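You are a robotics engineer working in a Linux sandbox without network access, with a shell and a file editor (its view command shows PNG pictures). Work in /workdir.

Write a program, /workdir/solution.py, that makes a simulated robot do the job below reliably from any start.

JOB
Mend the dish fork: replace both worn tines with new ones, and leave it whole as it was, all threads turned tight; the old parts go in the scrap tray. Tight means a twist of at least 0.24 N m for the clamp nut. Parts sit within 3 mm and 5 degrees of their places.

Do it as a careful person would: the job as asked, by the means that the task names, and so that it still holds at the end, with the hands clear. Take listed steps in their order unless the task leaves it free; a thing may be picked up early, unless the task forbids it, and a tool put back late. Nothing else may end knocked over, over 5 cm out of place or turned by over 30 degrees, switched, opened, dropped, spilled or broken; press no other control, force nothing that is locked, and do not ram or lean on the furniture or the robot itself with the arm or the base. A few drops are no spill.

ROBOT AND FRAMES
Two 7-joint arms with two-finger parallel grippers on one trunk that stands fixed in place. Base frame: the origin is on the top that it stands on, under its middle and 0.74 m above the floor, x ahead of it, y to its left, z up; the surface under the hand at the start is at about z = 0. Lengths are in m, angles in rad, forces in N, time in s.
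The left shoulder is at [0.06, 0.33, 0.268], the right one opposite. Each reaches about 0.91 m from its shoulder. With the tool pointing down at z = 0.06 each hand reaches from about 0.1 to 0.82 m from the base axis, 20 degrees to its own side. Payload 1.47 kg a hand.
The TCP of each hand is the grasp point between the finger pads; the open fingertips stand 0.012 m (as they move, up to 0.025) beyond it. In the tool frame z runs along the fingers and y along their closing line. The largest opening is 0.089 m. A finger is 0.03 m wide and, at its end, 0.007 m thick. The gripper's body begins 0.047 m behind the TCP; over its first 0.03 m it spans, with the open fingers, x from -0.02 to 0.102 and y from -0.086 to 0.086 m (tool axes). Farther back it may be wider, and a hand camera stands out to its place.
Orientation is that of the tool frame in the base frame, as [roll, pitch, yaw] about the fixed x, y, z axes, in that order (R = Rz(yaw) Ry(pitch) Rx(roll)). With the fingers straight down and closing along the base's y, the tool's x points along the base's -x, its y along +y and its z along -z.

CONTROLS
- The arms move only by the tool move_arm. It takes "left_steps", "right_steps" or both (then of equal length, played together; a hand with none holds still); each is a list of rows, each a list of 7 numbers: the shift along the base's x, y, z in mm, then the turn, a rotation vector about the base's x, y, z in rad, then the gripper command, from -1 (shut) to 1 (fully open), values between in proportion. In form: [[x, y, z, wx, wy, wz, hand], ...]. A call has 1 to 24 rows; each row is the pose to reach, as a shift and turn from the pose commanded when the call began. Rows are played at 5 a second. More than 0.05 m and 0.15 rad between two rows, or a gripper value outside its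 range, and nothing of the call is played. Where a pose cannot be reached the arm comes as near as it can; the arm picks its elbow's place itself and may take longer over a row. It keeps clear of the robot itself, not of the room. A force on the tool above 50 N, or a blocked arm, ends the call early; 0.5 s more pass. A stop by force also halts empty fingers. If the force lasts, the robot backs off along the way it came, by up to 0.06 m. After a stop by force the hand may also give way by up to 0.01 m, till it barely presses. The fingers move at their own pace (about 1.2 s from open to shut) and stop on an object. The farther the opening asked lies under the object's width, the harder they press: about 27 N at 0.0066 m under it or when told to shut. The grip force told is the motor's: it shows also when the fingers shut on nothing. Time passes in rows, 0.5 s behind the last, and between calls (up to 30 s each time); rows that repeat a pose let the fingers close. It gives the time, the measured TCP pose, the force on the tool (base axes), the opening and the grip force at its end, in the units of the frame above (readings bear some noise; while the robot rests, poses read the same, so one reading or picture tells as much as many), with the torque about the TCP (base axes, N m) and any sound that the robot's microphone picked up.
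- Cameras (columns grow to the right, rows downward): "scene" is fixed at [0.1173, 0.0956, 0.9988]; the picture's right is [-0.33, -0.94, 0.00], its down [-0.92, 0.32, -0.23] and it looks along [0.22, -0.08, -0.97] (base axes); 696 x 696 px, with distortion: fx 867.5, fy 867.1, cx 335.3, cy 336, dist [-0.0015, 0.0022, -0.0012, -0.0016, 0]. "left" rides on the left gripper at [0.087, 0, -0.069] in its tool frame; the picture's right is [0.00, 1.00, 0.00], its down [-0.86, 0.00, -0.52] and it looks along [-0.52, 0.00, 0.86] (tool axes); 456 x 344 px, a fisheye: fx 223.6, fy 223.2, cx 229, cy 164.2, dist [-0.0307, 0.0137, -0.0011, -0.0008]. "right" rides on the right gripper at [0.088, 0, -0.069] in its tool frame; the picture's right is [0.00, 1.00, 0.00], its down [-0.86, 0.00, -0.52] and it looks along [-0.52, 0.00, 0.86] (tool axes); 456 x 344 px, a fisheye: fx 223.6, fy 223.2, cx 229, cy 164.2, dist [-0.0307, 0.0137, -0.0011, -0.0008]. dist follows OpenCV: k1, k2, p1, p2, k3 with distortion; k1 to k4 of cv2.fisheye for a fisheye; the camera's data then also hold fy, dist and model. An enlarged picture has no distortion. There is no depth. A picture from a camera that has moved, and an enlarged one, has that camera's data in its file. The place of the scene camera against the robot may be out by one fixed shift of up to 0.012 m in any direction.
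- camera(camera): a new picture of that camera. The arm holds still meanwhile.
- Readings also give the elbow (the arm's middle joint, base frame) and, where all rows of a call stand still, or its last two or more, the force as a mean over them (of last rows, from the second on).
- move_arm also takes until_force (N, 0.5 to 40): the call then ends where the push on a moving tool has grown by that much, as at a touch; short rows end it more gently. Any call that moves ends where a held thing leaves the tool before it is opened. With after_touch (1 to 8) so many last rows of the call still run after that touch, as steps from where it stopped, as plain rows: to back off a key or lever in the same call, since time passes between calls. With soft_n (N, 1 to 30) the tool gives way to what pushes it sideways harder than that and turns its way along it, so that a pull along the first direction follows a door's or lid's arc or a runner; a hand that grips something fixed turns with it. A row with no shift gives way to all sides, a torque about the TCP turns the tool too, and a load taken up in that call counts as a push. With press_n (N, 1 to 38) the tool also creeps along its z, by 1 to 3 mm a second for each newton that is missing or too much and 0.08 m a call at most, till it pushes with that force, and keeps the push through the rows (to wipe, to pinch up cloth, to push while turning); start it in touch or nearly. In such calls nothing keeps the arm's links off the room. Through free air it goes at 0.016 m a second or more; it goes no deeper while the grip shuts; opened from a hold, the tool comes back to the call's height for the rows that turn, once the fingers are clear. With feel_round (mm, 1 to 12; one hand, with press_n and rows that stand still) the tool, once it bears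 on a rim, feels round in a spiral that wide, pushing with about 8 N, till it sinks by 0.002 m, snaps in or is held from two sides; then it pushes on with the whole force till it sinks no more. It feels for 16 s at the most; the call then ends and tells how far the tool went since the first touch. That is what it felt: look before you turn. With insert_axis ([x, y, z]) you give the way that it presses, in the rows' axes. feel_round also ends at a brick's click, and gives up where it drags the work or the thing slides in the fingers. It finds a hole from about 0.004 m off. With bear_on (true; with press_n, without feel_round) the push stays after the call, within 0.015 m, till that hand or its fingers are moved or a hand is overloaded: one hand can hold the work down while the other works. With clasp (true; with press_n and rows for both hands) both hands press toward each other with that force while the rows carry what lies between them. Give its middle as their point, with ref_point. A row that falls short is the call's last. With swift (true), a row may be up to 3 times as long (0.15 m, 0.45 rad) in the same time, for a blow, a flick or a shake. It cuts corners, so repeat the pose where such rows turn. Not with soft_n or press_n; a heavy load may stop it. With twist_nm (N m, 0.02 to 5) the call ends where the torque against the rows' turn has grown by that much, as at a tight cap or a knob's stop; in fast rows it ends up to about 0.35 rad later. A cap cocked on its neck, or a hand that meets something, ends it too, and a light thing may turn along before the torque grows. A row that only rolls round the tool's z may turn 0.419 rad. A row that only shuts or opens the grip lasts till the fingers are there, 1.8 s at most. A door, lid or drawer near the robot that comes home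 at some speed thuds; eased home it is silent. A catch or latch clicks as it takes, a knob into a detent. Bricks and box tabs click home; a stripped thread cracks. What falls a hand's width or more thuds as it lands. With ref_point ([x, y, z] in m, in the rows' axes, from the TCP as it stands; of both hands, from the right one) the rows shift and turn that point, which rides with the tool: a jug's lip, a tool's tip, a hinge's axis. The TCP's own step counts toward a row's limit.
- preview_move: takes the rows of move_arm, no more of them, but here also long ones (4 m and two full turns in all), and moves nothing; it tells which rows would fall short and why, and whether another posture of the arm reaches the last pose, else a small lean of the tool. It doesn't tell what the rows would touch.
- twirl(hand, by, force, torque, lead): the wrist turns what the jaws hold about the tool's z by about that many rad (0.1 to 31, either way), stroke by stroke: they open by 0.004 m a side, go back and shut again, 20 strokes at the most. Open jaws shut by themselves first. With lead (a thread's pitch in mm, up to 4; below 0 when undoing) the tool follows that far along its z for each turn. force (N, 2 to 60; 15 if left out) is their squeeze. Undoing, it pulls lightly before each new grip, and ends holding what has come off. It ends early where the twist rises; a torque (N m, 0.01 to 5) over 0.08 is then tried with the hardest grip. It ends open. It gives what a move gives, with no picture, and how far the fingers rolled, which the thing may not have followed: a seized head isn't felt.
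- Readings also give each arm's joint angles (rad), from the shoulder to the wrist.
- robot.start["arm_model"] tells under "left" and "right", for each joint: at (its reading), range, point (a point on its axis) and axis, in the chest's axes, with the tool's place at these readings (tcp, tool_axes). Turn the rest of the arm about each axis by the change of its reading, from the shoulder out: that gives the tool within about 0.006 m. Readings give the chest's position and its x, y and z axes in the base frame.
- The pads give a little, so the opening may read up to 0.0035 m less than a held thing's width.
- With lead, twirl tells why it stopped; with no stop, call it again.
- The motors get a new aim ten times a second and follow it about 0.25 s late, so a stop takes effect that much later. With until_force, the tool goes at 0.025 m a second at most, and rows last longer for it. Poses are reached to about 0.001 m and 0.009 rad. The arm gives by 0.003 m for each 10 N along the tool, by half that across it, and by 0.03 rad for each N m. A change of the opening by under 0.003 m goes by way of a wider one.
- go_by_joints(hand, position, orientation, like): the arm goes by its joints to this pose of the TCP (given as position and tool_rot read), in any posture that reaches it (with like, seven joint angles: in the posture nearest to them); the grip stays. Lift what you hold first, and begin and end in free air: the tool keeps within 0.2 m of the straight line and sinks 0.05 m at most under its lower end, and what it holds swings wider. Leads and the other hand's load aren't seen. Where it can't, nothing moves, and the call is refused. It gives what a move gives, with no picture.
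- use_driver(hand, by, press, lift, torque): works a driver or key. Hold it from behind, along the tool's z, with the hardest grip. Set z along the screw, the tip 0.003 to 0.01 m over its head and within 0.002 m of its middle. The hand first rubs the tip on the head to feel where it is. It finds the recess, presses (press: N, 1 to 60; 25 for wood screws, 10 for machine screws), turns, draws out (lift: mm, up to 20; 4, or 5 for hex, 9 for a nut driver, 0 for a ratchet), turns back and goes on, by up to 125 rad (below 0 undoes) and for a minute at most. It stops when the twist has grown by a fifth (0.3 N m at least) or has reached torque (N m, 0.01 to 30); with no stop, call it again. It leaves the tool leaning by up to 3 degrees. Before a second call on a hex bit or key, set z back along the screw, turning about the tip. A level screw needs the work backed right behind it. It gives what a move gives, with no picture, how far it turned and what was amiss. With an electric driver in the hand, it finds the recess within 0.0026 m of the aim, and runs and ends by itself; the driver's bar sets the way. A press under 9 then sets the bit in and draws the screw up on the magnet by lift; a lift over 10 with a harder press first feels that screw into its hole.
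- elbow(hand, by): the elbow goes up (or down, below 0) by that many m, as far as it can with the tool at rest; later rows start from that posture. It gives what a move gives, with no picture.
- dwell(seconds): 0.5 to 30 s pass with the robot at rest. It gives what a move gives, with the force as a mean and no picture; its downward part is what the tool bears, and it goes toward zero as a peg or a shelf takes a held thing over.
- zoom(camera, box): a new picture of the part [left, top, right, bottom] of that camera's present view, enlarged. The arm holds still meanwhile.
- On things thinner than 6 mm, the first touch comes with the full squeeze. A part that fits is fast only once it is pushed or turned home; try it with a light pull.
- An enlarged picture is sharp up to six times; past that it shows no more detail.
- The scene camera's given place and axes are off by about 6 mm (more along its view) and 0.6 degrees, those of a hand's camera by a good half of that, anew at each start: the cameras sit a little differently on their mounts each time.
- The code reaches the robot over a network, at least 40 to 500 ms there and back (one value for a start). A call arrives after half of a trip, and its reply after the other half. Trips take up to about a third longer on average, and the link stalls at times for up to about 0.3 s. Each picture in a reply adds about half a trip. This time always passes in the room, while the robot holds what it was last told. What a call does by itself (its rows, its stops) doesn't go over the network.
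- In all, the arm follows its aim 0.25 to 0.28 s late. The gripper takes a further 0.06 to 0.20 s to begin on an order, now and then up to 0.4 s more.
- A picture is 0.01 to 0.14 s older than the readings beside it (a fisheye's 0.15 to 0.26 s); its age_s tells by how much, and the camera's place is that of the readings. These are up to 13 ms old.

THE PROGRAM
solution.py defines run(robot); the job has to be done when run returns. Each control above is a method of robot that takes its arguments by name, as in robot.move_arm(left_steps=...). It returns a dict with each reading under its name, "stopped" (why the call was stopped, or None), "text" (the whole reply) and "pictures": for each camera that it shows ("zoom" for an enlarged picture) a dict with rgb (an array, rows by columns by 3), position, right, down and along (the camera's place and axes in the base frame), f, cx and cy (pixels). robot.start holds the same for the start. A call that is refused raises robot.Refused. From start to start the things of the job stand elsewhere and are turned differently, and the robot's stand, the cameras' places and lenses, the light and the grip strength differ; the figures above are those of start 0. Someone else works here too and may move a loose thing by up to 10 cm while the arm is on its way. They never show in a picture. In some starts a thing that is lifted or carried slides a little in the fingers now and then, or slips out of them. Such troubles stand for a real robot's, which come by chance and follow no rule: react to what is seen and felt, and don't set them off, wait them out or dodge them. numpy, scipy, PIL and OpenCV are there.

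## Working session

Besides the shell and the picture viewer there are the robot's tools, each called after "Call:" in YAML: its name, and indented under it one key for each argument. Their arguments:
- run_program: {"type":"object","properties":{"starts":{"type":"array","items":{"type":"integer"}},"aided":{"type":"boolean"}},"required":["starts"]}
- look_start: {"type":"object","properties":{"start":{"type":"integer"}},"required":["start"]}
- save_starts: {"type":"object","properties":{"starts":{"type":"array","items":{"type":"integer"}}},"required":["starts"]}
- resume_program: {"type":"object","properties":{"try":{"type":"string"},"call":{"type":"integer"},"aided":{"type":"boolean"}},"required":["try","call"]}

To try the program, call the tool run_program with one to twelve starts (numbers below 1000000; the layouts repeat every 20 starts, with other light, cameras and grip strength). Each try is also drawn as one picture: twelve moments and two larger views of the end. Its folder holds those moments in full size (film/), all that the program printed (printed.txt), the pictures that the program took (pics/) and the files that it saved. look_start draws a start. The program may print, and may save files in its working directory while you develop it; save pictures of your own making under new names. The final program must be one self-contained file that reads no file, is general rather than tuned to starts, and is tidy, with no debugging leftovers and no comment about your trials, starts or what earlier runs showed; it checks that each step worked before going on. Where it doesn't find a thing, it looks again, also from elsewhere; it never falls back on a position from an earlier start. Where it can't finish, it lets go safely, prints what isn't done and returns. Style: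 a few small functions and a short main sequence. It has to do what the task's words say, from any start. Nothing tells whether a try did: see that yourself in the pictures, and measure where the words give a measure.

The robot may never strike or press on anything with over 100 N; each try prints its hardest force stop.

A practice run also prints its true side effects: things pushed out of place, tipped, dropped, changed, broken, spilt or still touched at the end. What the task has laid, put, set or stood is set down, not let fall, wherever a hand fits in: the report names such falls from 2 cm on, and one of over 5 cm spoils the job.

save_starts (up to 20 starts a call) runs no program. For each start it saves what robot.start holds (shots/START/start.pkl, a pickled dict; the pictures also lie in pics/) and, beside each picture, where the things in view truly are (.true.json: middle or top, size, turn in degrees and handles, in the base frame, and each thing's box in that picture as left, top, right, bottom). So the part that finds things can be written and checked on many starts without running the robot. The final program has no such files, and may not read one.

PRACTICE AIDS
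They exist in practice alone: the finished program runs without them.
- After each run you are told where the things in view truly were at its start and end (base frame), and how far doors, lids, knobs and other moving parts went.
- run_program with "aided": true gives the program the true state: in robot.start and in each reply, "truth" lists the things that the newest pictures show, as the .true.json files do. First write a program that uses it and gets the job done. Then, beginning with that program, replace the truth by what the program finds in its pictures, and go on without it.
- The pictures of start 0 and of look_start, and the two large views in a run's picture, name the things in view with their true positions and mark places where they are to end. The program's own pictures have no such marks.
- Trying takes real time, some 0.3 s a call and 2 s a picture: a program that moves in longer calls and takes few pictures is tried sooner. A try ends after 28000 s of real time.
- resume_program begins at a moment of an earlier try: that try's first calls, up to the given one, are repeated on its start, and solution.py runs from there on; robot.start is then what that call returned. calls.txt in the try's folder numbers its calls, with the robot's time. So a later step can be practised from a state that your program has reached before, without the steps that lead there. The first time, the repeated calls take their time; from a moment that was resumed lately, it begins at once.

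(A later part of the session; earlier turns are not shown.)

```bash
cd /workdir; sed -n 1,480p dev/main.py
```

```text
"""Mend the dish fork: hood, nut and clamp plate off, worn tines to the scrap tray,
new tines onto the pins, then plate, nut and hood back on.

Lengths are in mm and angles in rad; poses are 4x4 matrices in the base frame.
The fork's frame has its origin on the table under the stud and x along the tines.
A part's frame has its origin on its underside; a tine's lies between its two holes.
"""
import contextlib
import functools
import itertools
import re
from collections import namedtuple

import cv2
import numpy as np
from scipy.ndimage import distance_transform_edt, gaussian_filter, map_coordinates
from scipy.optimize import least_squares
from scipy.spatial.transform import Rotation

PITCH = 1.25            # of the stud's thread
THREAD = 8.3            # the nut meets the thread this far above its seat
TWIST = 0.36            # N m on the clamp nut
SEAT_Z, PLATE_Z, NUT_Z, HOOD_Z = 45.0, 57.0, 67.0, 37.0
PIN_TOP, STUD_TOP, FORK_TOP = 63.5, 80.0, 94.0
TINE_Y = 26.0
WIDE_OPEN = 89.0
PINCH = 12.0            # the fingers are told to close this far under a part's width
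HOVER = 60.0            # the hand camera looks at a part from this far over its grasp
TRIES = 10
PROBES = [(0.0, 0.0)] + [(0.8 * np.cos(a), 0.8 * np.sin(a)) for a in np.radians([0, 120, 240, 60, 180, 300])]
SURVEY_Z = 290.0        # over all that stands on the table
WRIST_REACH = (142.0, 620.0)  # from the shoulder
DOWN = np.diag([-1.0, 1.0, -1.0, 1.0])
FACES = np.vstack([np.eye(3), -np.eye(3)])
RANDOM = np.random.default_rng()
inv = np.linalg.inv


class Trouble(Exception):
    """A step did not come out as it should."""


class Lost(Trouble):
    """A part is nowhere to be seen, so that trying again is of no use."""


# ---------------------------------------------------------------- geometry

def pose(x=0.0, y=0.0, z=0.0, yaw=0.0):
    return offset([x, y, z, 0.0, 0.0, yaw])


def offset(steps):
    """Poses from shifts and rotation vectors (six numbers each)."""
    steps = np.asarray(steps, float)
    frames = np.zeros(steps.shape[:-1] + (4, 4))
    frames[..., :3, :3] = Rotation.from_rotvec(steps[..., 3:]).as_matrix()
    frames[..., :3, 3] = steps[..., :3]
    frames[..., 3, 3] = 1.0
    return frames


def apply(frame, points):
    return np.asarray(points, float) @ frame[:3, :3].T + frame[:3, 3]


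def apply_all(frames, points):
    return points @ frames[:, :3, :3].transpose(0, 2, 1) + frames[:, None, :3, 3]


def unit(vectors):
    return vectors / (np.linalg.norm(vectors, axis=-1, keepdims=True) + 1e-9)


def difference(goal, frame):
    """Shift and rotation vector, in base axes, that take frame to goal."""
    turn = Rotation.from_matrix(goal[:3, :3] @ frame[:3, :3].T).as_rotvec()
    return np.r_[goal[:3, 3] - frame[:3, 3], turn]


def stepped(frame, step):
    moved = offset([0, 0, 0, *step[3:]]) @ frame
    moved[:3, 3] = frame[:3, 3] + step[:3]
    return moved


def at_height(frame, z):
    return pose(z=z - frame[2, 3]) @ frame


def heading(frame):
    return np.arctan2(frame[1, 0], frame[0, 0])


def face_up(frame):
    """The axis of a frame that points most nearly up."""
    return FACES[np.argmax(FACES @ frame[2, :3])]


def wrap(angle):
    return (angle + np.pi) % (2 * np.pi) - np.pi


def apart(a, b):
    return float(np.hypot(*(a[:2, 3] - b[:2, 3])))


def grid(*axes):
    return np.stack(np.meshgrid(*axes, indexing="ij"), -1).reshape(-1, len(axes))


def box_points(box, spacing):
    return grid(*[np.linspace(lo, hi, 2 + int((hi - lo) / spacing)) for lo, hi in zip(*box)])


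def clearance(points, solids):
    """Distance of each point from the nearest of the (frame, boxes) solids."""
    least = np.full(len(points), np.inf)
    for frame, boxes in solids:
        local = apply(inv(frame), points)
        for lo, hi in boxes:
            outside = np.maximum(np.maximum(lo - local, local - hi), 0)
            least = np.minimum(least, np.linalg.norm(outside, axis=1))
    return least


def hidden(points, eye, boxes):
    """Which points lie behind one of the boxes as seen from eye."""
    rays = eye - points + 1e-9
    blocked = np.zeros(len(points), bool)
    for lo, hi in boxes:
        a, b = (lo + 0.2 - points) / rays, (hi - 0.2 - points) / rays
        enter, leave = np.minimum(a, b).max(1), np.maximum(a, b).min(1)
        blocked |= (leave > enter) & (leave > 0) & (enter < 1)
    return blocked


# ---------------------------------------------------------------- shapes

def box(x0, x1, y0, y1, z0, z1):
    return np.array([[x0, y0, z0], [x1, y1, z1]], float)


def box_edges(corners, spacing=4.0, lowest=-1.0, rounding=0.0):
    """Samples of a box's edges: point, tangent, the normals of the two faces, and rounding."""
    axes, rows = np.eye(3), []
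    for a, side_b, side_c in itertools.product(range(3), (0, 1), (0, 1)):
        b, c = (a + 1) % 3, (a + 2) % 3
        rest = corners[side_b, b] * axes[b] + corners[side_c, c] * axes[c]
        for along in np.arange(corners[0, a] + 3, corners[1, a] - 2.9, spacing):
            rows.append(np.r_[rest + along * axes[a], axes[a],
                              (2 * side_b - 1) * axes[b], (2 * side_c - 1) * axes[c], rounding])
    rows = np.array(rows)
    return rows[rows[:, 2] > lowest]


def ring(x, y, z, radius, face=1, count=16, lobes=0.0, rounding=None):
    """Samples of a circle on the upper or lower face; with rounding, of that face's lobed rim."""
    angle = np.arange(count) * 2 * np.pi / count
    out = np.stack([np.cos(angle), np.sin(angle), 0 * angle], 1)
    normal = np.tile([0.0, 0.0, face], (count, 1))
    r = (radius - lobes * np.cos(12 * angle))[:, None]
    tangent = unit(np.cross([0, 0, 1], out) + out * 12 * lobes * np.sin(12 * angle)[:, None] / r)
    other = normal if rounding is None else np.cross(tangent, [0, 0, 1])
    return np.hstack([[x, y, z] + r * out, tangent, normal, other, np.full((count, 1), rounding or 0.0)])


def tine_edges():
    """A bar with two holes at one end, which tapers toward a raised lip at the other."""
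    profile = np.array([[x, 0, z] for x, z in ((-21.85, 0.15), (199.9, 0.15), (199.9, 16.9), (193.3, 16.9),
                                               (186.4, 9.15), (22, 11.85), (-21.85, 11.85))])
    sides, across, rows = np.roll(profile, -1, 0) - profile, FACES[1], []
    normals = np.cross(across, unit(sides))
    for corner, side, normal, before in zip(profile, sides, normals, np.roll(normals, 1, 0)):
        for share in np.linspace(0, 1, 5 + int(np.linalg.norm(side) / 7))[1:-1]:
            rows += [[*corner + share * side + 9.85 * out, *unit(side), *normal, *out, 0] for out in (across, -across)]
        if normal @ before < 0.9:
            rows += [[*corner + y * across, *across, *normal, *before, 0] for y in range(-8, 9, 2)]
    return [rows] + [ring(x, 0, 6 + 6 * face, 3.3, face, 24) for x in (-12, 12) for face in (1, -1)]


def hood_edges():
    """A rounded shell, open below, with a notch in each long side."""
    shell, notch = box_edges(HOOD_BOX, rounding=2.0), box_edges(NOTCH, lowest=1)
    shell = shell[(shell[:, 2] > 1) | (abs(shell[:, 1]) > NOTCH[1, 1])]
    notch = notch[notch[:, 3] == 0]
    notch[:, 6:12] = np.tile(np.sign(notch[:, :3]) * [1, 0, 0], 2)
    return [shell, notch]


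class Shape:
    """The edges that show in a picture, the boxes that hide some, and the outer box.

    The fingers can close on the box body. The shape is the same in each of its twins' poses.
    The edges in the boxes telltale are those that tell which way up it is.
    """

    def __init__(self, edges, boxes, outer, colour, turns=1, flips=1, body=None, telltale=()):
        self.edges, self.boxes, self.outer, self.colour = np.vstack(edges), boxes, outer, colour
        self.telltale = [(np.eye(4), telltale)]
        self.middle, self.body = outer.mean(0), boxes[0] if body is None else body
        self.twins = [pose(*self.middle, 2 * np.pi * turn / turns) @ offset([0, 0, 0, np.pi * flip, 0, 0])
                      @ pose(*-self.middle) for flip in range(flips) for turn in range(turns)]

    def lying(self, up):
        """Its pose with its own direction up on top, on the level 0 and centred on the origin."""
        frame = np.eye(4)
        frame[:3, :3] = Rotation.align_vectors([[0, 0, 1]], [up])[0].as_matrix()
        corners = apply(frame, box_points(self.outer, np.inf))
        return pose(*-corners.mean(0)[:2], -corners[:, 2].min()) @ frame


HOOD_BOX = box(-27.5, 27.5, -45.5, 45.5, 0, 56)
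NOTCH = box(-27.5, 27.5, -38, 38, 0, 22)
PLATE_BOX = box(-21, 21, -38, 38, 0, 10)
NUT_BOX = box(-15.5, 15.5, -15.5, 15.5, 0, 18)
TINE_BOX = box(-22, 200, -10, 10, 0, 17)
TINE_BAR = box(-22, 200, -10, 10, 0, 12)
TINE_LIP = box(186, 201, -11, 11, 12, 18)
TINE_BOXES = [box(-22, 22, -10, 10, 0, 12), box(22, 200, -10, 10, 0, 9), box(193.5, 200, -10, 10, 0, 17)]
TRAY_BOX = box(-135, 135, -60, 60, 0, 30)
TRAY_WALLS = [box(-135, 135, y, y + 4, 0, 30) for y in (-60, 56)] + \
             [box(x, x + 4, -60, 60, 0, 30) for x in (-135, 131)]
BASE_PLATE = box(-99.6, 170, -49.5, 49.5, 0, 5)
TABS = box(-71.6, -48.3, -71.5, 71.5, 0, 5)
BLOCK = box(-33.6, 27.9, -45.5, 45.5, 5, HOOD_Z)
REST = box(142.5, 157.8, -41.8, 41.8, 5, SEAT_Z)
STAND = [BASE_PLATE, TABS, BLOCK, REST, box(-24, 24, -43, 43, 5, SEAT_Z),
         box(-79, -66, -46, 46, 5, FORK_TOP), box(-69, -54, -36, 36, 8, 82),
         box(-54, -27.6, -18, 18, 28, 65), box(-4, 4, -4, 4, 5, STUD_TOP)]

HOLES = [(0, 0, 4.7)] + [(x, y, 3.35) for x in (-12, 12) for y in (-TINE_Y, TINE_Y)]
HOOD = Shape(hood_edges(), [box(-26.5, 26.5, -44.5, 44.5, 22, 55)], HOOD_BOX, "grey", 2,
             body=box(-27.5, 27.5, -45.5, 45.5, 22, 56))
PLATE = Shape([box_edges(PLATE_BOX)] + [ring(x, y, 5 + 5 * face, radius, face)
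                                        for x, y, radius in HOLES for face in (1, -1)],
              [PLATE_BOX], PLATE_BOX, "grey", 2, 2)
NUT = Shape([ring(0, 0, 17.9, 15.6, 1, 72, 0.48, 1.6), ring(0, 0, 4.2, 15.6, -1, 72, 0.48, 1.6),
             ring(0, 0, 17.1, 4.55, 1, 24), ring(0, 0, 17.1, 6.25, 1, 24),
             ring(0, 0, 0, 7, -1, 24, rounding=0.0), ring(0, 0, 0, 4.55, -1, 24)],
            [box(-10, 10, -10, 10, 5, 16)], NUT_BOX, "red", 12, body=box(-15.5, 15.5, -15.5, 15.5, 4, 18))
NEW_TINE, WORN_TINE = (Shape(tine_edges(), TINE_BOXES, TINE_BOX, colour, body=TINE_BAR, telltale=[TINE_LIP])
                       for colour in ("blue", "tan"))
TRAY = Shape([box_edges(TRAY_BOX, 8.0, lowest=29)], TRAY_WALLS, TRAY_BOX, "red", 2)


def whole_fork():
    """The fork as it stands at first, with its hood and tines on."""
    tines = [TINE_BAR + [0, y, SEAT_Z] for y in (-TINE_Y, TINE_Y)]
    edges = [box_edges(b, 5.0, lowest=b[1, 2] - 1) for b in (BASE_PLATE, TABS, BLOCK, REST)]
    hood = box_edges(HOOD_BOX + [0, 0, HOOD_Z], 3.0, HOOD_Z + 1, rounding=2.0)
    return Shape(edges + [hood], STAND + tines + [HOOD.boxes[0] + [0, 0, HOOD_Z]],
                 box(-100, 170, -72, 72, 0, FORK_TOP), "tan")


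WRIST = pose(z=-247)   # in the tool's frame


def fingertip(opening):
    """How far the fingertips stand beyond the TCP; they swing on 55 mm links."""
    return float(np.sqrt(55.0 ** 2 - (opening / 2 - 9) ** 2) - 30)


def finger_boxes(opening):
    tip, boxes = fingertip(opening), []
    for thick, near, far in ((7.5, 0, 13), (14, 13, 38), (21, 38, 50), (33, 50, 62), (62 - 0.18 * opening, 62, 95)):
        y0, y1 = opening / 2, opening / 2 + thick
        boxes += [box(-15, 15, y0, y1, tip - far, tip - near),
                  box(-15, 15, -y1, -y0, tip - far, tip - near)]
    return boxes + [box(-33, 33, -53, 53, -150, -47)]


@functools.cache
def gripper_points(opening):
    """Points all over the fingers, the gripper's body and its camera, and more thinly over the wrist."""
    boxes = finger_boxes(opening) + [box(70, 114, -17, 17, -100, -60)]
    return np.vstack([box_points(b, 7.0) for b in boxes] + [box_points(box(-52, 52, -55, 55, -290, -80), 16.0)])


# ---------------------------------------------------------------- seeing

def log_colour(rgb):
    """Red and blue against green, and brightness, on a log scale."""
    light = np.log(rgb.astype(np.float32) + 4)
    return np.dstack([light[..., 0] - light[..., 1], light[..., 2] - light[..., 1], light[..., 1]])


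def table_colour(rgb):
    """The colour of the green table top in this camera."""
    colour = log_colour(rgb).reshape(-1, 3)
    colour = colour[colour[:, 2] > 4]
    greenest = np.median(colour[np.argsort(colour[:, 0] + 2 * colour[:, 1])[:len(colour) // 10]], 0)
    return np.median(colour[(abs(colour - greenest)[:, :2] < 0.1).all(1)], 0)


def colour_masks(colour):
    """Sorts colours, given against the table's, into those of the things."""
    red, blue, light = np.moveaxis(colour, -1, 0)
    masks = {"table": (abs(red) < 0.12) & (abs(blue) < 0.09) & (light > -0.6) & (light < 0.3),
             "blue": (blue > 0.28) & (blue + 0.35 * light > 0.22) & (red < 0.3),
             "tan": (red > 0.27) & (red < 0.65) & (blue < -0.07),
             "red": red > 0.7,
             "white": (red > 0.16) & (red < 0.5) & (abs(blue) < 0.09) & (light > 0.2)}
    masks["grey"] = ((red > 0.05) & (red < 0.6) & (blue > -0.12) & (light > -0.55)
                     & ~masks["table"] & ~masks["blue"])
    return masks


def sample(image, pixels):
    pixels = pixels.astype(np.float32)
    return cv2.remap(image, pixels[..., 0], pixels[..., 1], cv2.INTER_LINEAR,
                     borderMode=cv2.BORDER_CONSTANT, borderValue=(np.nan,) * 3)


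def level_grid(centre, radius, z, cell):
    """Points on a level plane in square cells, rows along x."""
    steps = np.arange(-radius, radius + 1, cell)
    return grid(centre[0] + steps, centre[1] + steps, [z]).reshape(len(steps), -1, 3)


class View:
    """A picture of a hand's camera, with where the hand and its fingers were."""

    def __init__(self, picture, hand):
        self.picture, self.hand, self.tool = picture, hand, hand.tool
        self.gripper = (hand.tool, finger_boxes(hand.opening))
        self.tone = cv2.GaussianBlur(np.sqrt(picture["rgb"].astype(np.float32) / 255), (0, 0), 0.8)

    @property
    def camera(self):
        return self.tool @ self.hand.mount

    def pixels(self, points):
        """Where points, given in the camera's frame, lie in the picture."""
        p, (x, y, z) = self.picture, np.moveaxis(points, -1, 0)
        if p.get("model") == "fisheye":
            r = np.hypot(x, y) + 1e-9
            angle = np.minimum(np.arctan2(r, z), 1.6)
            scale = angle * np.polyval([*p["dist"][::-1], 1.0], angle ** 2) / r
        else:
            scale = 1 / np.maximum(z, 1.0)
        return np.stack([p["cx"] + p["f"] * x * scale, p["cy"] + p.get("fy", p["f"]) * y * scale], -1)

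    def project(self, edges, frames):
        """For each pose: the edge samples' pixels, their normals there, and which face the camera."""
        relative = inv(self.camera) @ frames
        pixels = self.pixels(apply_all(relative, edges[:, :3]))
        tangent = self.pixels(apply_all(relative, edges[:, :3] + 0.1 * edges[:, 3:6])) - pixels
        rays = inv(relative)[:, None, :3, 3] - edges[:, :3]
        facing = np.maximum((rays * edges[:, 6:9]).sum(2), (rays * edges[:, 9:12]).sum(2)) > 0
        return pixels, unit(tangent[..., ::-1] * [-1, 1]), facing

    def colours(self, points):
        """The colour masks at rows of points."""
        pixels = self.pixels(apply(inv(self.camera), points))
        return colour_masks(sample(log_colour(self.picture["rgb"]), pixels) - self.hand.table)

    def evidence(self, shape, points):
        """1 where a point shows in the shape's colour, -1 where bare table shows."""
        masks = self.colours(points)
        return masks[shape.colour].astype(np.float32) - masks["table"]

    def visible(self, shape, placed, solids):
        """The shape's edge samples that this view should show, rounded edges where they are seen."""
        eye, edges = apply(inv(placed), self.camera[:3, 3]), shape.edges.copy()
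        points, tangent, first, second, rounding = np.split(edges, [3, 6, 9, 12], axis=1)
        outline = unit(np.cross(tangent, eye - points))
        outline *= np.sign((outline * (first + second)).sum(1, keepdims=True))
        crease = np.minimum(((eye - points) * first).sum(1), ((eye - points) * second).sum(1)) > 0
        points += rounding * (np.where(crease[:, None], unit(first + second), outline) - first - second)
        (pixels,), _, (facing,) = self.project(edges, placed[None])
        inside = ((pixels > 3) & (pixels < np.array(self.tone.shape[1::-1]) - 4)).all(1)
        edges = edges[facing & inside]
        for frame, boxes in [(placed, shape.boxes), self.gripper, *solids]:
            local = inv(frame) @ placed
            edges = edges[~hidden(apply(local, edges[:, :3]), apply(local, eye), boxes)]
        return edges

    def per_mm(self, edges, placed):
        """Pixels to the mm at the edges' middling distance."""
        return self.picture["f"] / max(np.median(apply(inv(self.camera) @ placed, edges[:, :3])[:, 2]), 60.0)

    def edge_scores(self, edges, frames, blur):
        """For each of many poses, how much edge the picture has where the shape would."""
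        blur = max(blur * self.per_mm(edges, frames[0]), 1.0)
        tone = cv2.GaussianBlur(self.tone, (0, 0), blur)
        gx, gy = (cv2.Sobel(tone, -1, i, 1 - i, scale=blur / 8) for i in (1, 0))
        tensor = np.dstack([(gx * gx).sum(2), (gx * gy).sum(2), (gy * gy).sum(2)])
        scores = []
        for batch in np.array_split(frames, 1 + len(frames) // 500):
            pixels, normals, facing = self.project(edges, batch)
            xx, xy, yy = np.moveaxis(np.nan_to_num(sample(tensor, pixels)), -1, 0)
            nx, ny = np.moveaxis(normals, -1, 0)
            across = xx * nx * nx + 2 * xy * nx * ny + yy * ny * ny
            strength = np.sqrt(abs(across)) - np.sqrt(abs(xx + yy - across))
            scores.append((np.sqrt(np.clip(strength / 0.03, 0, 1)) * facing).sum(1) / (facing.sum(1) + 1))
        return np.concatenate(scores)

    def edges_near(self, edges, placed, reach):
        """The picture's edge across each sample, up to about reach mm off: place, normal, weight."""
        (pixels,), (normals,), _ = self.project(edges, placed[None])
        reach = max(reach * self.per_mm(edges, placed), 1.5)
        steps = np.arange(-2 * reach, 2 * reach + 0.1, 0.25)
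        profile = sample(self.tone, pixels[:, None] + steps[:, None] * normals[:, None])
        slope = np.nan_to_num(np.linalg.norm(profile[:, 6:] - profile[:, :-6], axis=2))
        peak = (slope[:, 1:-1] >= slope[:, 2:]) & (slope[:, 1:-1] > slope[:, :-2])
        slope, steps = slope[:, 1:-1] * peak, steps[4:-4]
        best = (slope * np.exp(-(steps / reach) ** 2)).argmax(1)
        strength = slope[np.arange(len(best)), best]
        return pixels + steps[best, None] * normals, normals, np.clip(strength / 0.04 - 0.2, 0, 1)


def spot(views, shape, centre, radius, z):
    """Rough poses of upright things with the shape's colour and outline on the level z, best first."""
    cell, size = 3.0, shape.outer[1] - shape.outer[0]
    points = level_grid(centre, radius, z + 0.7 * size[2], cell)
    evidence = np.clip(sum(view.evidence(shape, points) for view in views), -1, 1)
    around_origin = level_grid((0, 0), cell * int(size.max() / 4), 0, cell)
    best, turn = np.full(evidence.shape, -9.0), np.zeros(evidence.shape)
    for yaw in np.arange(0, np.pi, 8 / size.max()):
        beyond = (abs(apply(pose(yaw=-yaw), around_origin)) - size / 2)[..., :2].max(-1)
        inner, around = beyond < 0, (beyond > 1.5) & (beyond < 12)
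        kernel = (inner / inner.sum() - around / around.sum()).astype(np.float32)
        score = cv2.filter2D(evidence, -1, kernel, borderType=cv2.BORDER_CONSTANT)
        turn[score > best] = yaw
        best = np.maximum(best, score)
    best[cv2.blur((evidence > 0).astype(np.float32), (5, 5)) < 0.05] -= 0.3
    found = []
    while best.max() > 0.75 and len(found) < 4:
        index = np.unravel_index(best.argmax(), best.shape)
        middle = pose(*points[index][:2], z, turn[index])
        found.append(middle @ pose(-shape.middle[0]))
        best[(abs(apply(inv(middle), points)[..., :2]) < 0.75 * size[:2]).all(-1)] = -9
    return found


def align(views, shape, placed, reaches, pivot, spread, solids=(), mount=False):
    """Draws the shape's edges onto those in the views; gives its pose and the share that agree.

    The pose may change about the frame pivot, on the axes where spread is not zero.
    With mount, the camera's place on the hand is found along with it.
    """
    hand, free = views[0].hand, np.flatnonzero(spread)
    scale = np.r_[np.asarray(spread)[free], [4.0] * 3 * mount, [0.008] * 3 * mount]
    start, start_mount, x = placed, hand.mount, np.zeros(len(scale))

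    def unpack(x):
        step = np.zeros(6)
        step[free] = (x * scale)[:len(free)]
        camera = start_mount @ offset((x * scale)[len(free):]) if mount else start_mount
        return pivot @ offset(step) @ inv(pivot) @ start, camera

    def misses(x):
        frame, camera = unpack(x)
        return np.concatenate([
            ((view.pixels(apply(inv(view.tool @ camera) @ frame, edges[:, :3])) - found) * normals).sum(1)
            / per_mm for view, per_mm, edges, found, normals, _ in pairs])

    for reach in reaches:
        seen = [(view, view.visible(shape, placed, solids)) for view in views]
        pairs = [(view, view.per_mm(edges, placed), edges, *view.edges_near(edges, placed, reach))
                 for view, edges in seen if len(edges) > 20]
        if not pairs:
            return start, 0.0
        weight = np.concatenate([pair[-1] for pair in pairs])
        x = least_squares(lambda x: np.r_[misses(x) * weight, 0.3 * x], x,
                          loss="cauchy", f_scale=reach / 3, max_nfev=8).x
        placed, hand.mount = unpack(x)
    met = (abs(misses(x)) < 0.45) & (weight > 0.1)
    telling = met[clearance(np.vstack([pair[2][:, :3] for pair in pairs]), shape.telltale) == 0]
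    return placed, min(met.mean(), telling.mean() + 0.15 if len(telling) > 60 else 1.0)


def locate(view, shape, guess, pivot, spread, solids=()):
    """Searches the poses within spread of guess; gives the best and the share of edges met."""
    edges = view.visible(shape, guess, solids)
    if len(edges) <= 20:
        return guess, 0.0
    lever = np.percentile(np.linalg.norm(apply(inv(pivot) @ guess, edges[:, :3]), axis=1), 80)
    levers, cell = np.array([1, 1, 1, lever, lever, lever]), 1.2
```

```bash
cd /workdir; sed -n 480,950p dev/main.py
```

```text
    levers, cell = np.array([1, 1, 1, lever, lever, lever]), 1.2
    while np.prod(2 * (levers * spread // cell) + 1) > 8000:
        cell *= 1.1
    cells = grid(*[np.arange(-n, n + 1) for n in levers * spread // cell])
    frames = pivot @ offset(cells * cell / levers) @ inv(pivot) @ guess
    scores, fits = view.edge_scores(edges, frames, cell / 2), []
    while len(fits) < 3 and scores.max() > 0:
        best = scores.argmax()
        fits.append(align([view], shape, frames[best], (cell, 0.8, 0.5), pivot, spread, solids))
        scores[abs(cells - cells[best]).max(1) <= 1] = 0
    return max(fits, key=lambda fit: fit[1], default=(guess, 0.0))


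def colour_field(views, shape, centre, radius, barred):
    """Gives a measure of how a point stands out in the shape's colour in all views, and likely points."""
    cell = 4.0
    voxels = np.stack([level_grid(centre, radius, z, cell) for z in np.arange(0, 150, cell)], 2)
    points = voxels.reshape(-1, 3)
    field = np.mean([view.evidence(shape, points.reshape(len(voxels), -1, 3)) for view in views], 0)
    field = field.reshape(voxels.shape[:3])
    field = 0.7 * (field - 0.7 * gaussian_filter(field, 3.0))
    field = gaussian_filter(np.where(barred(points).reshape(field.shape), -0.5, field), 0.7)
    odds = np.clip(field, 1e-3, 1).ravel() ** 4
    return (lambda places: map_coordinates(field, np.moveaxis(places - points[0], -1, 0) / cell, order=1),
            points[RANDOM.choice(len(points), 14000, p=odds / odds.sum())])


def grounded(shape, frames):
    """The poses, lifted where they would reach under the table."""
    lowest = apply_all(frames, box_points(shape.outer, np.inf))[..., 2].min(1)
    return offset(np.outer(np.maximum(-lowest, 0), np.eye(6)[2])) @ frames


def distinct(shape, frames, count, spacing):
    """The first so many poses that differ from each other."""
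    corners = apply_all(frames, shape.outer * 0.5 + shape.middle * 0.5).reshape(len(frames), -1)
    left, kept = np.ones(len(frames), bool), []
    while left.any() and len(kept) < count:
        kept.append(left.argmax())
        left &= abs(corners - corners[kept[-1]]).max(1) > spacing
    return frames[kept]


def hunt(views, shape, last, radius, barred):
    """Rough poses, best first, of a thing that lies any way up within radius of its last pose.

    Random poses are bred by how well colour and edges agree with them in all the views.
    """
    middle, edges = pose(*shape.middle), shape.edges[::1 + len(shape.edges) // 130]
    colour, likely = colour_field(views, shape, apply(last, shape.middle), radius, barred)
    inner = edges[::2, :3] - 2 * (edges[::2, 6:9] + edges[::2, 9:12])
    quarters = offset(np.c_[np.zeros((24, 3)), Rotation.create_group("O").as_rotvec()])
    lever = np.r_[1, 1, 1, np.linalg.norm(np.cross(np.eye(3), shape.outer[1] - shape.middle), axis=1)]
    anywhere = offset(np.c_[likely, RANDOM.uniform(-np.pi, np.pi, (len(likely), 1)) * [0, 0, 1]])
    nearby = last @ middle @ offset(RANDOM.normal(size=(6000, 6)) * 12 / lever)
    frames = np.vstack([anywhere @ RANDOM.choice(quarters, len(likely)), nearby]) @ inv(middle)
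    frames[::2, 2, 3] -= RANDOM.uniform(0, 200, len(frames) // 2)
    for step in (12, 9, 7, 5, 4, 3, 2.5, 2, 1.5):
        frames = grounded(shape, frames)
        scores = colour(apply_all(frames, inner)).mean(1)
        fair = np.argsort(-scores)[:3000]
        scores = scores[fair] + 2 * np.mean([view.edge_scores(edges, frames[fair], step / 3) for view in views], 0)
        best = distinct(shape, frames[fair[np.argsort(-scores)]], 150, 5.0)
        parents = best[(len(best) * RANDOM.random(4500) ** 2).astype(int)]
        steps = RANDOM.normal(size=(4500, 6)) * RANDOM.uniform(0, step, (4500, 1)) / lever
        turns = np.where(RANDOM.random((4500, 1, 1)) < 0.2, RANDOM.choice(quarters, 4500), np.eye(4))
        frames = np.vstack([best, parents @ middle @ offset(steps) @ turns @ inv(middle)])
    return best


def refine(views, shape, rough, solids):
    """The exact pose from a rough one, flat on the table if that fits as well, and the share of edges met."""
    reaches, pivot = (2.5, 1.5, 1.0, 0.7), pose(*apply(rough, shape.middle))
    free, share = align(views, shape, rough, reaches, pivot, (6, 6, 6, 0.2, 0.2, 0.2), solids)
    lying = shape.lying(face_up(free))
    place = free @ inv(lying)
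    if abs(place[2, 3]) < 5:
        flat = pose(*place[:2, 3], 0, heading(place)) @ lying
        flat, flat_share = align(views, shape, flat, reaches, pivot, (6, 6, 0, 0, 0, 0.2), solids)
        if flat_share > share - 0.06:
            return flat, max(share, flat_share)
    return free, share * (apply(free, shape.edges[:, :3])[:, 2].min() > -3.5)


def best_fit(views, shape, roughs, solids):
    """Refines rough poses, and the best one turned over too; gives that which explains the most edges."""
    def merit(fit):
        return (fit[1] - 0.3) * sum(len(view.visible(shape, fit[0], solids)) for view in views) ** 0.7

    best = max((refine(views, shape, rough, solids) for rough in roughs), key=merit)
    over = pose(*shape.body.mean(0)) @ offset([0, 0, 0, np.pi, 0, 0]) @ pose(*-shape.body.mean(0))
    return max(best, refine(views, shape, best[0] @ over, solids), key=merit)


def solve_mount(views, guesses, shape):
    """The fork's pose and the camera's place on the hand that fit all views at once."""
    hand = views[0].hand
    rows = np.vstack([np.hstack([view.camera[:3, :3], -np.eye(3)[:, :2]]) for view in views])
    fit = np.linalg.lstsq(rows, -np.concatenate([guess[:3, 3] for guess in guesses]), rcond=None)[0]
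    hand.mount = hand.mount @ pose(*fit[:3])
    fork = pose(*fit[3:], 0, np.angle(sum(np.exp(1j * heading(guess)) for guess in guesses)))
    return align(views, shape, fork, (1.5, 1.0, 0.7, 0.5), fork, (5, 5, 0, 0, 0, 0.03), mount=True)


# ---------------------------------------------------------------- moving

class Hand:
    """One arm: its readings, the pose it was last told, its camera and what it holds."""

    def __init__(self, robot, side):
        self.robot, self.side, self.held, self.skyline = robot, side, None, FORK_TOP
        self.snapped, self.cramped, self.room = True, False, None
        self.read(robot.start)
        self.aim, self.asked = self.tool, self.opening
        self.shoulder = 1000 * np.array(robot.start["arm_model"][side]["point"][0][:2])
        picture = robot.start["pictures"][side]
        camera = pose(*1000 * np.asarray(picture["position"]))
        camera[:3, :3] = np.column_stack([picture["right"], picture["down"], picture["along"]])
        self.mount, self.table = inv(self.tool) @ camera, table_colour(picture["rgb"])
        self.first_view = View(picture, self)

    def read(self, reply):
        reading = {key[len(self.side) + 1:]: value for key, value in reply.items()
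                   if key.startswith(self.side + "_")}
        self.tool = pose(*1000 * np.array(reading["position"]))
        self.tool[:3, :3] = Rotation.from_euler("xyz", reading["tool_rot"]).as_matrix()
        self.opening, self.squeeze = 1000 * reading["opening"], reading["grasp_force"]
        self.joints, self.force = reading["joint angles"], reading["contact_force"]
        for sound in re.findall(r"\b(snap|pop)\b", reply["text"].partition("heard:")[2]):
            self.snapped = sound == "snap"
        return reply["stopped"]

    def bearing(self, frame):
        x, y = frame[:2, 3] - self.shoulder
        return np.arctan2(y, x)

    def radius(self, frame):
        return np.hypot(*(frame[:2, 3] - self.shoulder))

    def wrist_turn(self, tool):
        """How far the camera points away from the line out of the shoulder."""
        return abs(wrap(heading(tool) - self.bearing(tool)))

    def reaches(self, tool):
        """Whether the arm can hold the tool there, clear of the trunk and the other arm."""
        wrist = tool @ WRIST
        outline = apply(tool, [[0, 0, 0], [0, 60, -40], [0, -60, -40], [95, 0, -80], WRIST[:3, 3]])[:, :2]
        span, lean = np.hypot(self.radius(wrist) - 76, wrist[2, 3] - 268), np.hypot(*tool[:2, 2])
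        return (WRIST_REACH[0] < span < WRIST_REACH[1] and self.wrist_turn(tool) < np.pi - 0.2 - 0.3 * lean
                and (np.hypot(*outline.T) > [75, 58, 58, 35, 75]).all()
                and (np.hypot(*(outline - self.shoulder * [1, -1]).T) > [125, 102, 102, 85, 142 + 90 * lean]).all())

    def path(self, goal, stride):
        """Poses from the aim to goal, swung round the shoulder, within the wrist's range."""
        swing = wrap(self.bearing(goal) - self.bearing(self.aim))
        turn = wrap(heading(goal) - heading(self.aim))
        wrist = self.joints[6] + turn - swing
        if abs(wrist) > 3.25 and abs(turn - swing) > 0.3:
            turn -= 2 * np.pi * np.sign(wrist)
        tilt = Rotation.from_matrix((inv(pose(yaw=turn) @ self.aim) @ goal)[:3, :3]).as_rotvec()
        radii, rise = [self.radius(self.aim), self.radius(goal)], goal[2, 3] - self.aim[2, 3]
        length = np.linalg.norm([swing * max(radii), radii[1] - radii[0], rise])
        count = int(max(length / stride, (abs(turn) + np.linalg.norm(tilt)) / 0.13)) + 1
        frames = []
        for share in np.arange(1, count + 1) / count:
            frames.append(pose(yaw=share * turn) @ self.aim @ offset([0, 0, 0, *(share * tilt)]))
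            angle, radius = self.bearing(self.aim) + share * swing, np.interp(share, (0, 1), radii)
            frames[-1][:2, 3] = self.shoulder + radius * np.array([np.cos(angle), np.sin(angle)])
            frames[-1][2, 3] = self.aim[2, 3] + share * rise
        return frames

    def rows(self, frames):
        """The arguments of move_arm that lead through the poses."""
        grip = float(np.clip(2 * self.asked / WIDE_OPEN - 1, -1, 1))
        return {self.side + "_steps": [[*difference(frame, self.aim).tolist(), grip] for frame in frames]}

    def can_lean(self, tool):
        """Whether the arm's joints can follow all the way to a pose with the tool leaning."""
        hover = tool @ pose(z=-HOVER)
        frames = [at_height(frame, max(frame[2, 3], 150)) for frame in self.path(hover, 35.0)]
        frames = frames[::-1 - len(frames) // 22][::-1] + [hover, tool]
        return "fall short" not in self.robot.preview_move(**self.rows(frames))["text"]

    def play(self, frames, **options):
        """Runs through the poses; gives the reason if it was stopped on the way."""
        for first in range(0, len(frames), 24):
            batch = frames[first:first + 24]
            reply = self.robot.move_arm(**self.rows(batch), **options)
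            stopped = self.read(reply)
            if "out of reach" in reply["text"]:
                stopped, self.cramped = "out of reach", True
            self.aim = self.tool if stopped else batch[-1]
            self.check_load()
            if stopped:
                return stopped
        return None

    def move(self, goal, opening=None, stride=None, **options):
        """Goes through free air, gently when loaded, and checks that it has arrived."""
        self.asked = self.asked if opening is None else opening
        stopped = self.play(self.path(goal, stride or (22.0 if self.held else 35.0)) + [goal], **options)
        miss = difference(self.tool, self.aim)
        if stopped or np.linalg.norm(miss[:3]) > 6 or np.linalg.norm(miss[3:]) > 0.06:
            self.play(self.path(self.tool, 5.0), until_force=15)
            self.aim = self.tool
            raise Trouble(f"the {self.side} hand did not arrive ({stopped})")
        self.aim = stepped(self.aim, 0.35 * miss)

    def settle(self, goal, point=(0, 0, 0), within=0.5):
        """Moves warily to goal until a point that rides with the tool is truly over its place."""
        for _ in range(5):
            self.move(goal, stride=5.0, until_force=12)
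            miss = apply(goal, point) - apply(self.tool, point)
            if np.hypot(*miss[:2]) < within and np.linalg.norm(difference(goal, self.tool)[3:]) < 0.009:
                return

    def lower(self, z, force=4.0):
        """Goes straight down to z, or until it touches."""
        self.play(self.path(at_height(self.aim, z), 2.0), until_force=force)

    def press_home(self, force):
        """Feels for the way in and pushes; then takes off most of what is left of the push."""
        self.play([self.aim] * 8, press_n=force, feel_round=3)
        if self.force[2] > 10:
            self.play([pose(z=0.3 * (self.force[2] - 4)) @ self.aim] * 2)
        self.aim = self.tool

    def rise(self, z, stride=None):
        if self.aim[2, 3] < z - 1:
            self.move(at_height(self.aim, z), stride=stride)

    def outline(self):
        """Points all over the gripper, shut and open, and over what it holds, in the tool's frame."""
        load = [self.held.corners(0, self.held.in_hand)] if self.held else []
        return np.vstack([gripper_points(0), gripper_points(WIDE_OPEN), *load])

    def height_over(self, level, goal):
        """The height at which the hand clears a level, turned as it is now or as in goal."""
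        return level - min((self.outline() @ tool[2, :3]).min() for tool in (self.aim, goal))

    def way_is_free(self, goal):
        """Whether the hand can cross to goal just over the parts and pass all else that stands about."""
        height = max(self.height_over(self.skyline + 20, goal), min(self.aim[2, 3], goal[2, 3]))
        frames = np.array([at_height(frame, height) for frame in self.path(goal, 35.0)])
        return self.room is None or self.room(apply_all(frames, self.outline()).reshape(-1, 3)).min() > 0

    def travel(self, goal, opening=None):
        """Up over everything on the way, across, and down to goal."""
        step = difference(goal, self.aim)
        if np.hypot(*step[:2]) > 10 or np.linalg.norm(step[3:]) > 0.15:
            height = self.height_over(self.skyline + 20 if self.way_is_free(goal) else SURVEY_Z, goal)
            self.rise(height)
            self.unwind()
            self.move(at_height(goal, max(height, goal[2, 3])), opening)
            if abs(self.joints[1]) > 0.15 and abs(self.joints[2]) > 0.45:
                self.read(self.robot.elbow(hand=self.side, by=0.3))
        if abs(difference(goal, self.aim)[:3]).max() > 1 or opening not in (None, self.asked):
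            self.move(goal, opening)

    def stretch(self, bearing, radius):
        """Goes by its joints to the plain posture with the elbow up, high over the table."""
        place = pose(*self.shoulder, 350, bearing) @ pose(radius)
        joints = [-np.sign(self.shoulder[1]) * bearing, 0, 0, 1.7, 0, 1.4, 0]
        with contextlib.suppress(self.robot.Refused):
            self.read(self.robot.go_by_joints(hand=self.side, position=(place[:3, 3] / 1000).tolist(),
                                              orientation=[np.pi, 0.0, bearing], like=joints))
            self.aim, self.cramped = self.tool, False
        self.check_load()

    def unwind(self):
        """Puts right an arm that has come to its limits, or rolled far round above or below its elbow."""
        if self.cramped or abs(self.joints[2]) > 1.45 or abs(self.joints[4]) > 2.0:
            self.play(self.path(at_height(self.aim, 350), 22.0))
            self.stretch(np.clip(self.bearing(self.aim), -1.0, 0.5), 400)

    def park(self):
        """Swings out to its own side, with its elbow out of the other arm's way."""
        side = np.sign(self.shoulder[1])
        goal = pose(yaw=0.9 * side - self.bearing(self.aim)) @ self.aim
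        goal[:3, 3] = apply(pose(*self.shoulder, 350, 0.9 * side), (290, 0, 0))
        self.rise(350)
        self.move(goal)
        self.stretch(1.8 * side, 520)

    def set_fingers(self, opening):
        self.asked = opening
        self.play([self.aim, self.aim])

    def let_go(self, opening):
        """Opens, and draws back along the fingers."""
        self.held = None
        self.set_fingers(opening)
        self.move(self.aim @ pose(z=-HOVER), stride=15.0)

    def grips(self, width):
        return abs(self.opening - width + 1) < 3.5 and self.squeeze > 8

    def check_load(self):
        """Notices when a held part has slipped out."""
        part = self.held
        if part and not self.grips(part.grasp.width):
            self.held, self.asked = None, part.grasp.opening
            part.lost, part.pose = True, self.tool @ part.in_hand
            raise Trouble(f"the {part.name} has left the fingers")

    def get_clear(self):
        """Backs away from whatever went wrong."""
        self.play(self.path(self.aim @ pose(z=-30), 6.0), until_force=15)
        self.unwind()

    def twirl(self, turns, **options):
        """Turns the nut along its thread; gives the reason if it stopped early."""
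        reply = self.robot.twirl(hand=self.side, by=2 * np.pi * turns,
                                 lead=float(np.sign(turns)) * PITCH, **options)
        stopped = self.read(reply)
        self.aim, self.asked = self.tool, self.opening
        return stopped or ""

    def look(self, points=None):
        """A picture of the whole view, or an enlarged one that takes in the points."""
        if points is None:
            return View(self.robot.camera(camera=self.side)["pictures"][self.side], self)
        pixels = self.first_view.pixels(apply(inv(self.tool @ self.mount), points))
        first, last = np.array([[45, 2], [411, 290]])
        corners = [*np.clip(pixels.min(0), first, last - 40), *np.clip(pixels.max(0), first + 40, last)]
        return View(self.robot.zoom(camera=self.side, box=[int(v) for v in corners])["pictures"]["zoom"], self)


# ---------------------------------------------------------------- the parts

# The tool's pose in the part's frame, the part's width there, the opening to come with, how the part
# is then to lie when set down (None for a grasp that fits it to the fork), and whether to turn it end over end.
Grasp = namedtuple("Grasp", "tool width opening lay end_over", defaults=[False])


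def upright_grasps(width, opening, tip_height, places, yaws):
    """Grasps from above with the fingertips so high over the part's underside."""
    return [Grasp(pose(x, 0, tip_height + fingertip(width), yaw) @ DOWN, width, opening, None)
            for x in places for yaw in yaws]


def reach_in(shape, up, side, lean, lay, floor=2.0, shift=0.0):
    """Two grasps from the side up, leaning toward side, with the fingertips clear of both opposite faces."""
    closing, along = np.cross(up, side), -np.cos(lean) * up - np.sin(lean) * side
    size = shape.body[1] - shape.body[0]
    width, tip = abs(closing @ size), shape.body.mean(0) + up * abs(up @ size) / 2 + side * shift + 30 * along
    for face, share in [(up, np.sin(lean))] + [(side, np.cos(lean))] * int(lean > 0):
        tip = tip + face * max((shape.outer @ face).min() + floor + 15 * share - tip @ face, 0)
    for sign in (1, -1):
        tool = pose(*tip - fingertip(width) * along)
        tool[:3, :3] = np.column_stack([sign * np.cross(closing, along), sign * closing, along])
        yield Grasp(tool, width, min(width + 11, WIDE_OPEN), lay)


class Part:
    """A loose part: its shape, where it was last seen, and the ways to grasp it."""

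    def __init__(self, name, shape, placed, grasps=()):
        self.name, self.shape, self.pose, self.grasps = name, shape, placed, list(grasps)
        self.grasp = self.in_hand = None
        self.lost, self.misses = False, 0

    @property
    def middle(self):
        return apply(self.pose, self.shape.middle)

    def corners(self, margin, placed=None):
        outer = self.shape.outer + np.array([[-margin, -margin, 0], [margin, margin, 0]])
        return apply(self.pose if placed is None else placed, box_points(outer, 40.0))

    def off_place(self, goal):
        """Distance of its middle from where it belongs, and the angle that it is out."""
        return (np.linalg.norm(self.middle - apply(goal, self.shape.middle)),
                min(np.linalg.norm(difference(goal @ twin, self.pose)[3:]) for twin in self.shape.twins))

    def is_at(self, goal):
        distance, angle = self.off_place(goal)
        return distance <= 2.0 and angle <= 0.05

    def found_at(self, placed):
        """Takes the twin of a pose that is most nearly upright and turned as before."""
        self.lost = False
        self.pose = max((placed @ twin for twin in self.shape.twins), key=lambda frame: (
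            2 * abs(frame[2, :3]).max() + frame[2, 2] + 0.001 * np.trace(frame[:3, :3].T @ self.pose[:3, :3])))

    def ways(self, placed):
        """The grasps that lead on when it lies so, and those that only move it elsewhere."""
        shape, up = self.shape, face_up(placed)
        size = shape.body[1] - shape.body[0]
        sides = [side for side in FACES if side @ up == 0 and abs(np.cross(up, side) @ size) < 80]
        shifts = (0, 25, 50, 75, 100) if size[0] > 150 else (0,)
        moving = [grasp._replace(opening=min(grasp.width + gap, WIDE_OPEN)) for lean, gap, floor, shift, side
                  in itertools.product((0.0, 0.35, 0.7), (11, 6), (2.0, 7.0), shifts, sides)
                  for grasp in reach_in(shape, up, side, lean, shape.lying(up), floor, shift)]
        if up[2] > 0:
            return self.grasps, moving
        if shape is NEW_TINE and up[2] < 0:
            return [grasp._replace(end_over=True) for floor in (3.0, 6.5) for side in sides
                    for grasp in reach_in(shape, up, side, 0.9, shape.lying(up), floor, 100)], moving
        if size[0] > 150:
            # Set down half rolled over, a bar that lay on its side falls flat.
            rolled = pose(z=2) @ shape.lying(0.95 * up + FACES[2])
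            return [grasp._replace(opening=grasp.width + 6) for side in sides if up[1]
                    for grasp in reach_in(shape, up, side, 0.0, rolled, 12.5)], moving
        best = max(side[2] for side in sides)
        return [grasp for lean in np.radians([45, 30, 60]) for side in sides if side[2] == best
                for grasp in reach_in(shape, up, side, lean, shape.lying(side))], moving


def tine(name, shape, placed):
    """A tine, grasped near its middle with the camera toward either end."""
    grasps = [grasp for opening, tip in ((33, 1.5), (27, 1.5), (27, 7)) for grasp in
              upright_grasps(20, opening, tip, (70, 56, 84, 98), [0])
              + upright_grasps(20, opening, tip, (108, 94, 122, 136, 150), [np.pi])]
    return Part(name, shape, placed, grasps)


def yaw_spread(part):
    return np.pi / 12 if part.shape is NUT else 0.07


class Bench:
    """The fork, the parts around it and the hand that works on them."""

    def __init__(self, robot):
        self.hand, self.spare = Hand(robot, "left"), Hand(robot, "right")
        self.fork, self.parts, self.bad_places = None, [], []

    def solids(self, but=None):
        return [(self.fork, STAND)] + [(part.pose, part.shape.boxes) for part in self.parts
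                                       if part is not but and part is not self.hand.held]

    # ---- finding

    def overlook(self, point, count=4, height=SURVEY_Z):
        """Takes the camera over a point on the table, to one side of it after another."""
        hand, tools, stands = self.hand, [], grid(np.arange(160, 421, 20), np.arange(-300, 900, 20))
        own, other = (np.hypot(*(stands - arm.shoulder).T) for arm in (hand, self.spare))
        stands = stands[(own > 260) & (own < 600) & (other > 260)]
        for turn in np.pi * np.array([0, 0.5, 1, -0.5, 0.25, -0.75, -0.25, 0.75]):
            tool = pose(*point[:2], height, hand.bearing(pose(*point)) + np.pi / 2 + turn) \
                @ pose(20 - 0.45 * height) @ DOWN
            tool[:2, 3] = stands[np.hypot(*(stands - tool[:2, 3]).T).argmin()]
            tools.append(tool)
        for tool in [tool for tool in tools if hand.reaches(tool)][:count]:
            hand.travel(tool, None if hand.held else WIDE_OPEN)
            yield hand

    def glimpse_fork(self, view):
        """The fork's rough pose from its two worn tines and the hood at one end of them."""
        bars = Shape(tine_edges(), [TINE_BAR], box(0, 170, -10, 10, 0, 12), "tan")
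        found = [bar @ pose(85) for bar in spot([view], bars, (300, 0), 600, SEAT_Z)]
        for a, b in itertools.combinations(found, 2):
            along, across = apply(inv(a), b[:3, 3])[:2]
            if abs(abs(across) - 2 * TINE_Y) < 10 and abs(along) < 60:
                middle = a @ pose(along / 2, across / 2, -SEAT_Z)
                ends = [middle @ pose(yaw=yaw) @ pose(-114) for yaw in (0, np.pi)]
                white = [view.colours(level_grid(end[:, 3], 24, FORK_TOP, 3.0))["white"].mean() for end in ends]
                if max(white) > 0.3:
                    return ends[int(np.argmax(white))]
        return None

    def find_fork(self):
        """Finds the fork in the first pictures, or else in new ones from over the table."""
        later = (hand.look() for y in (0, 300, -300) for hand in self.overlook((300, y), 2))
        for view in itertools.chain([self.hand.first_view, self.spare.first_view], later):
            self.fork = self.glimpse_fork(view)
            if self.fork is not None:
                return
        raise Trouble("the fork was not found")
```

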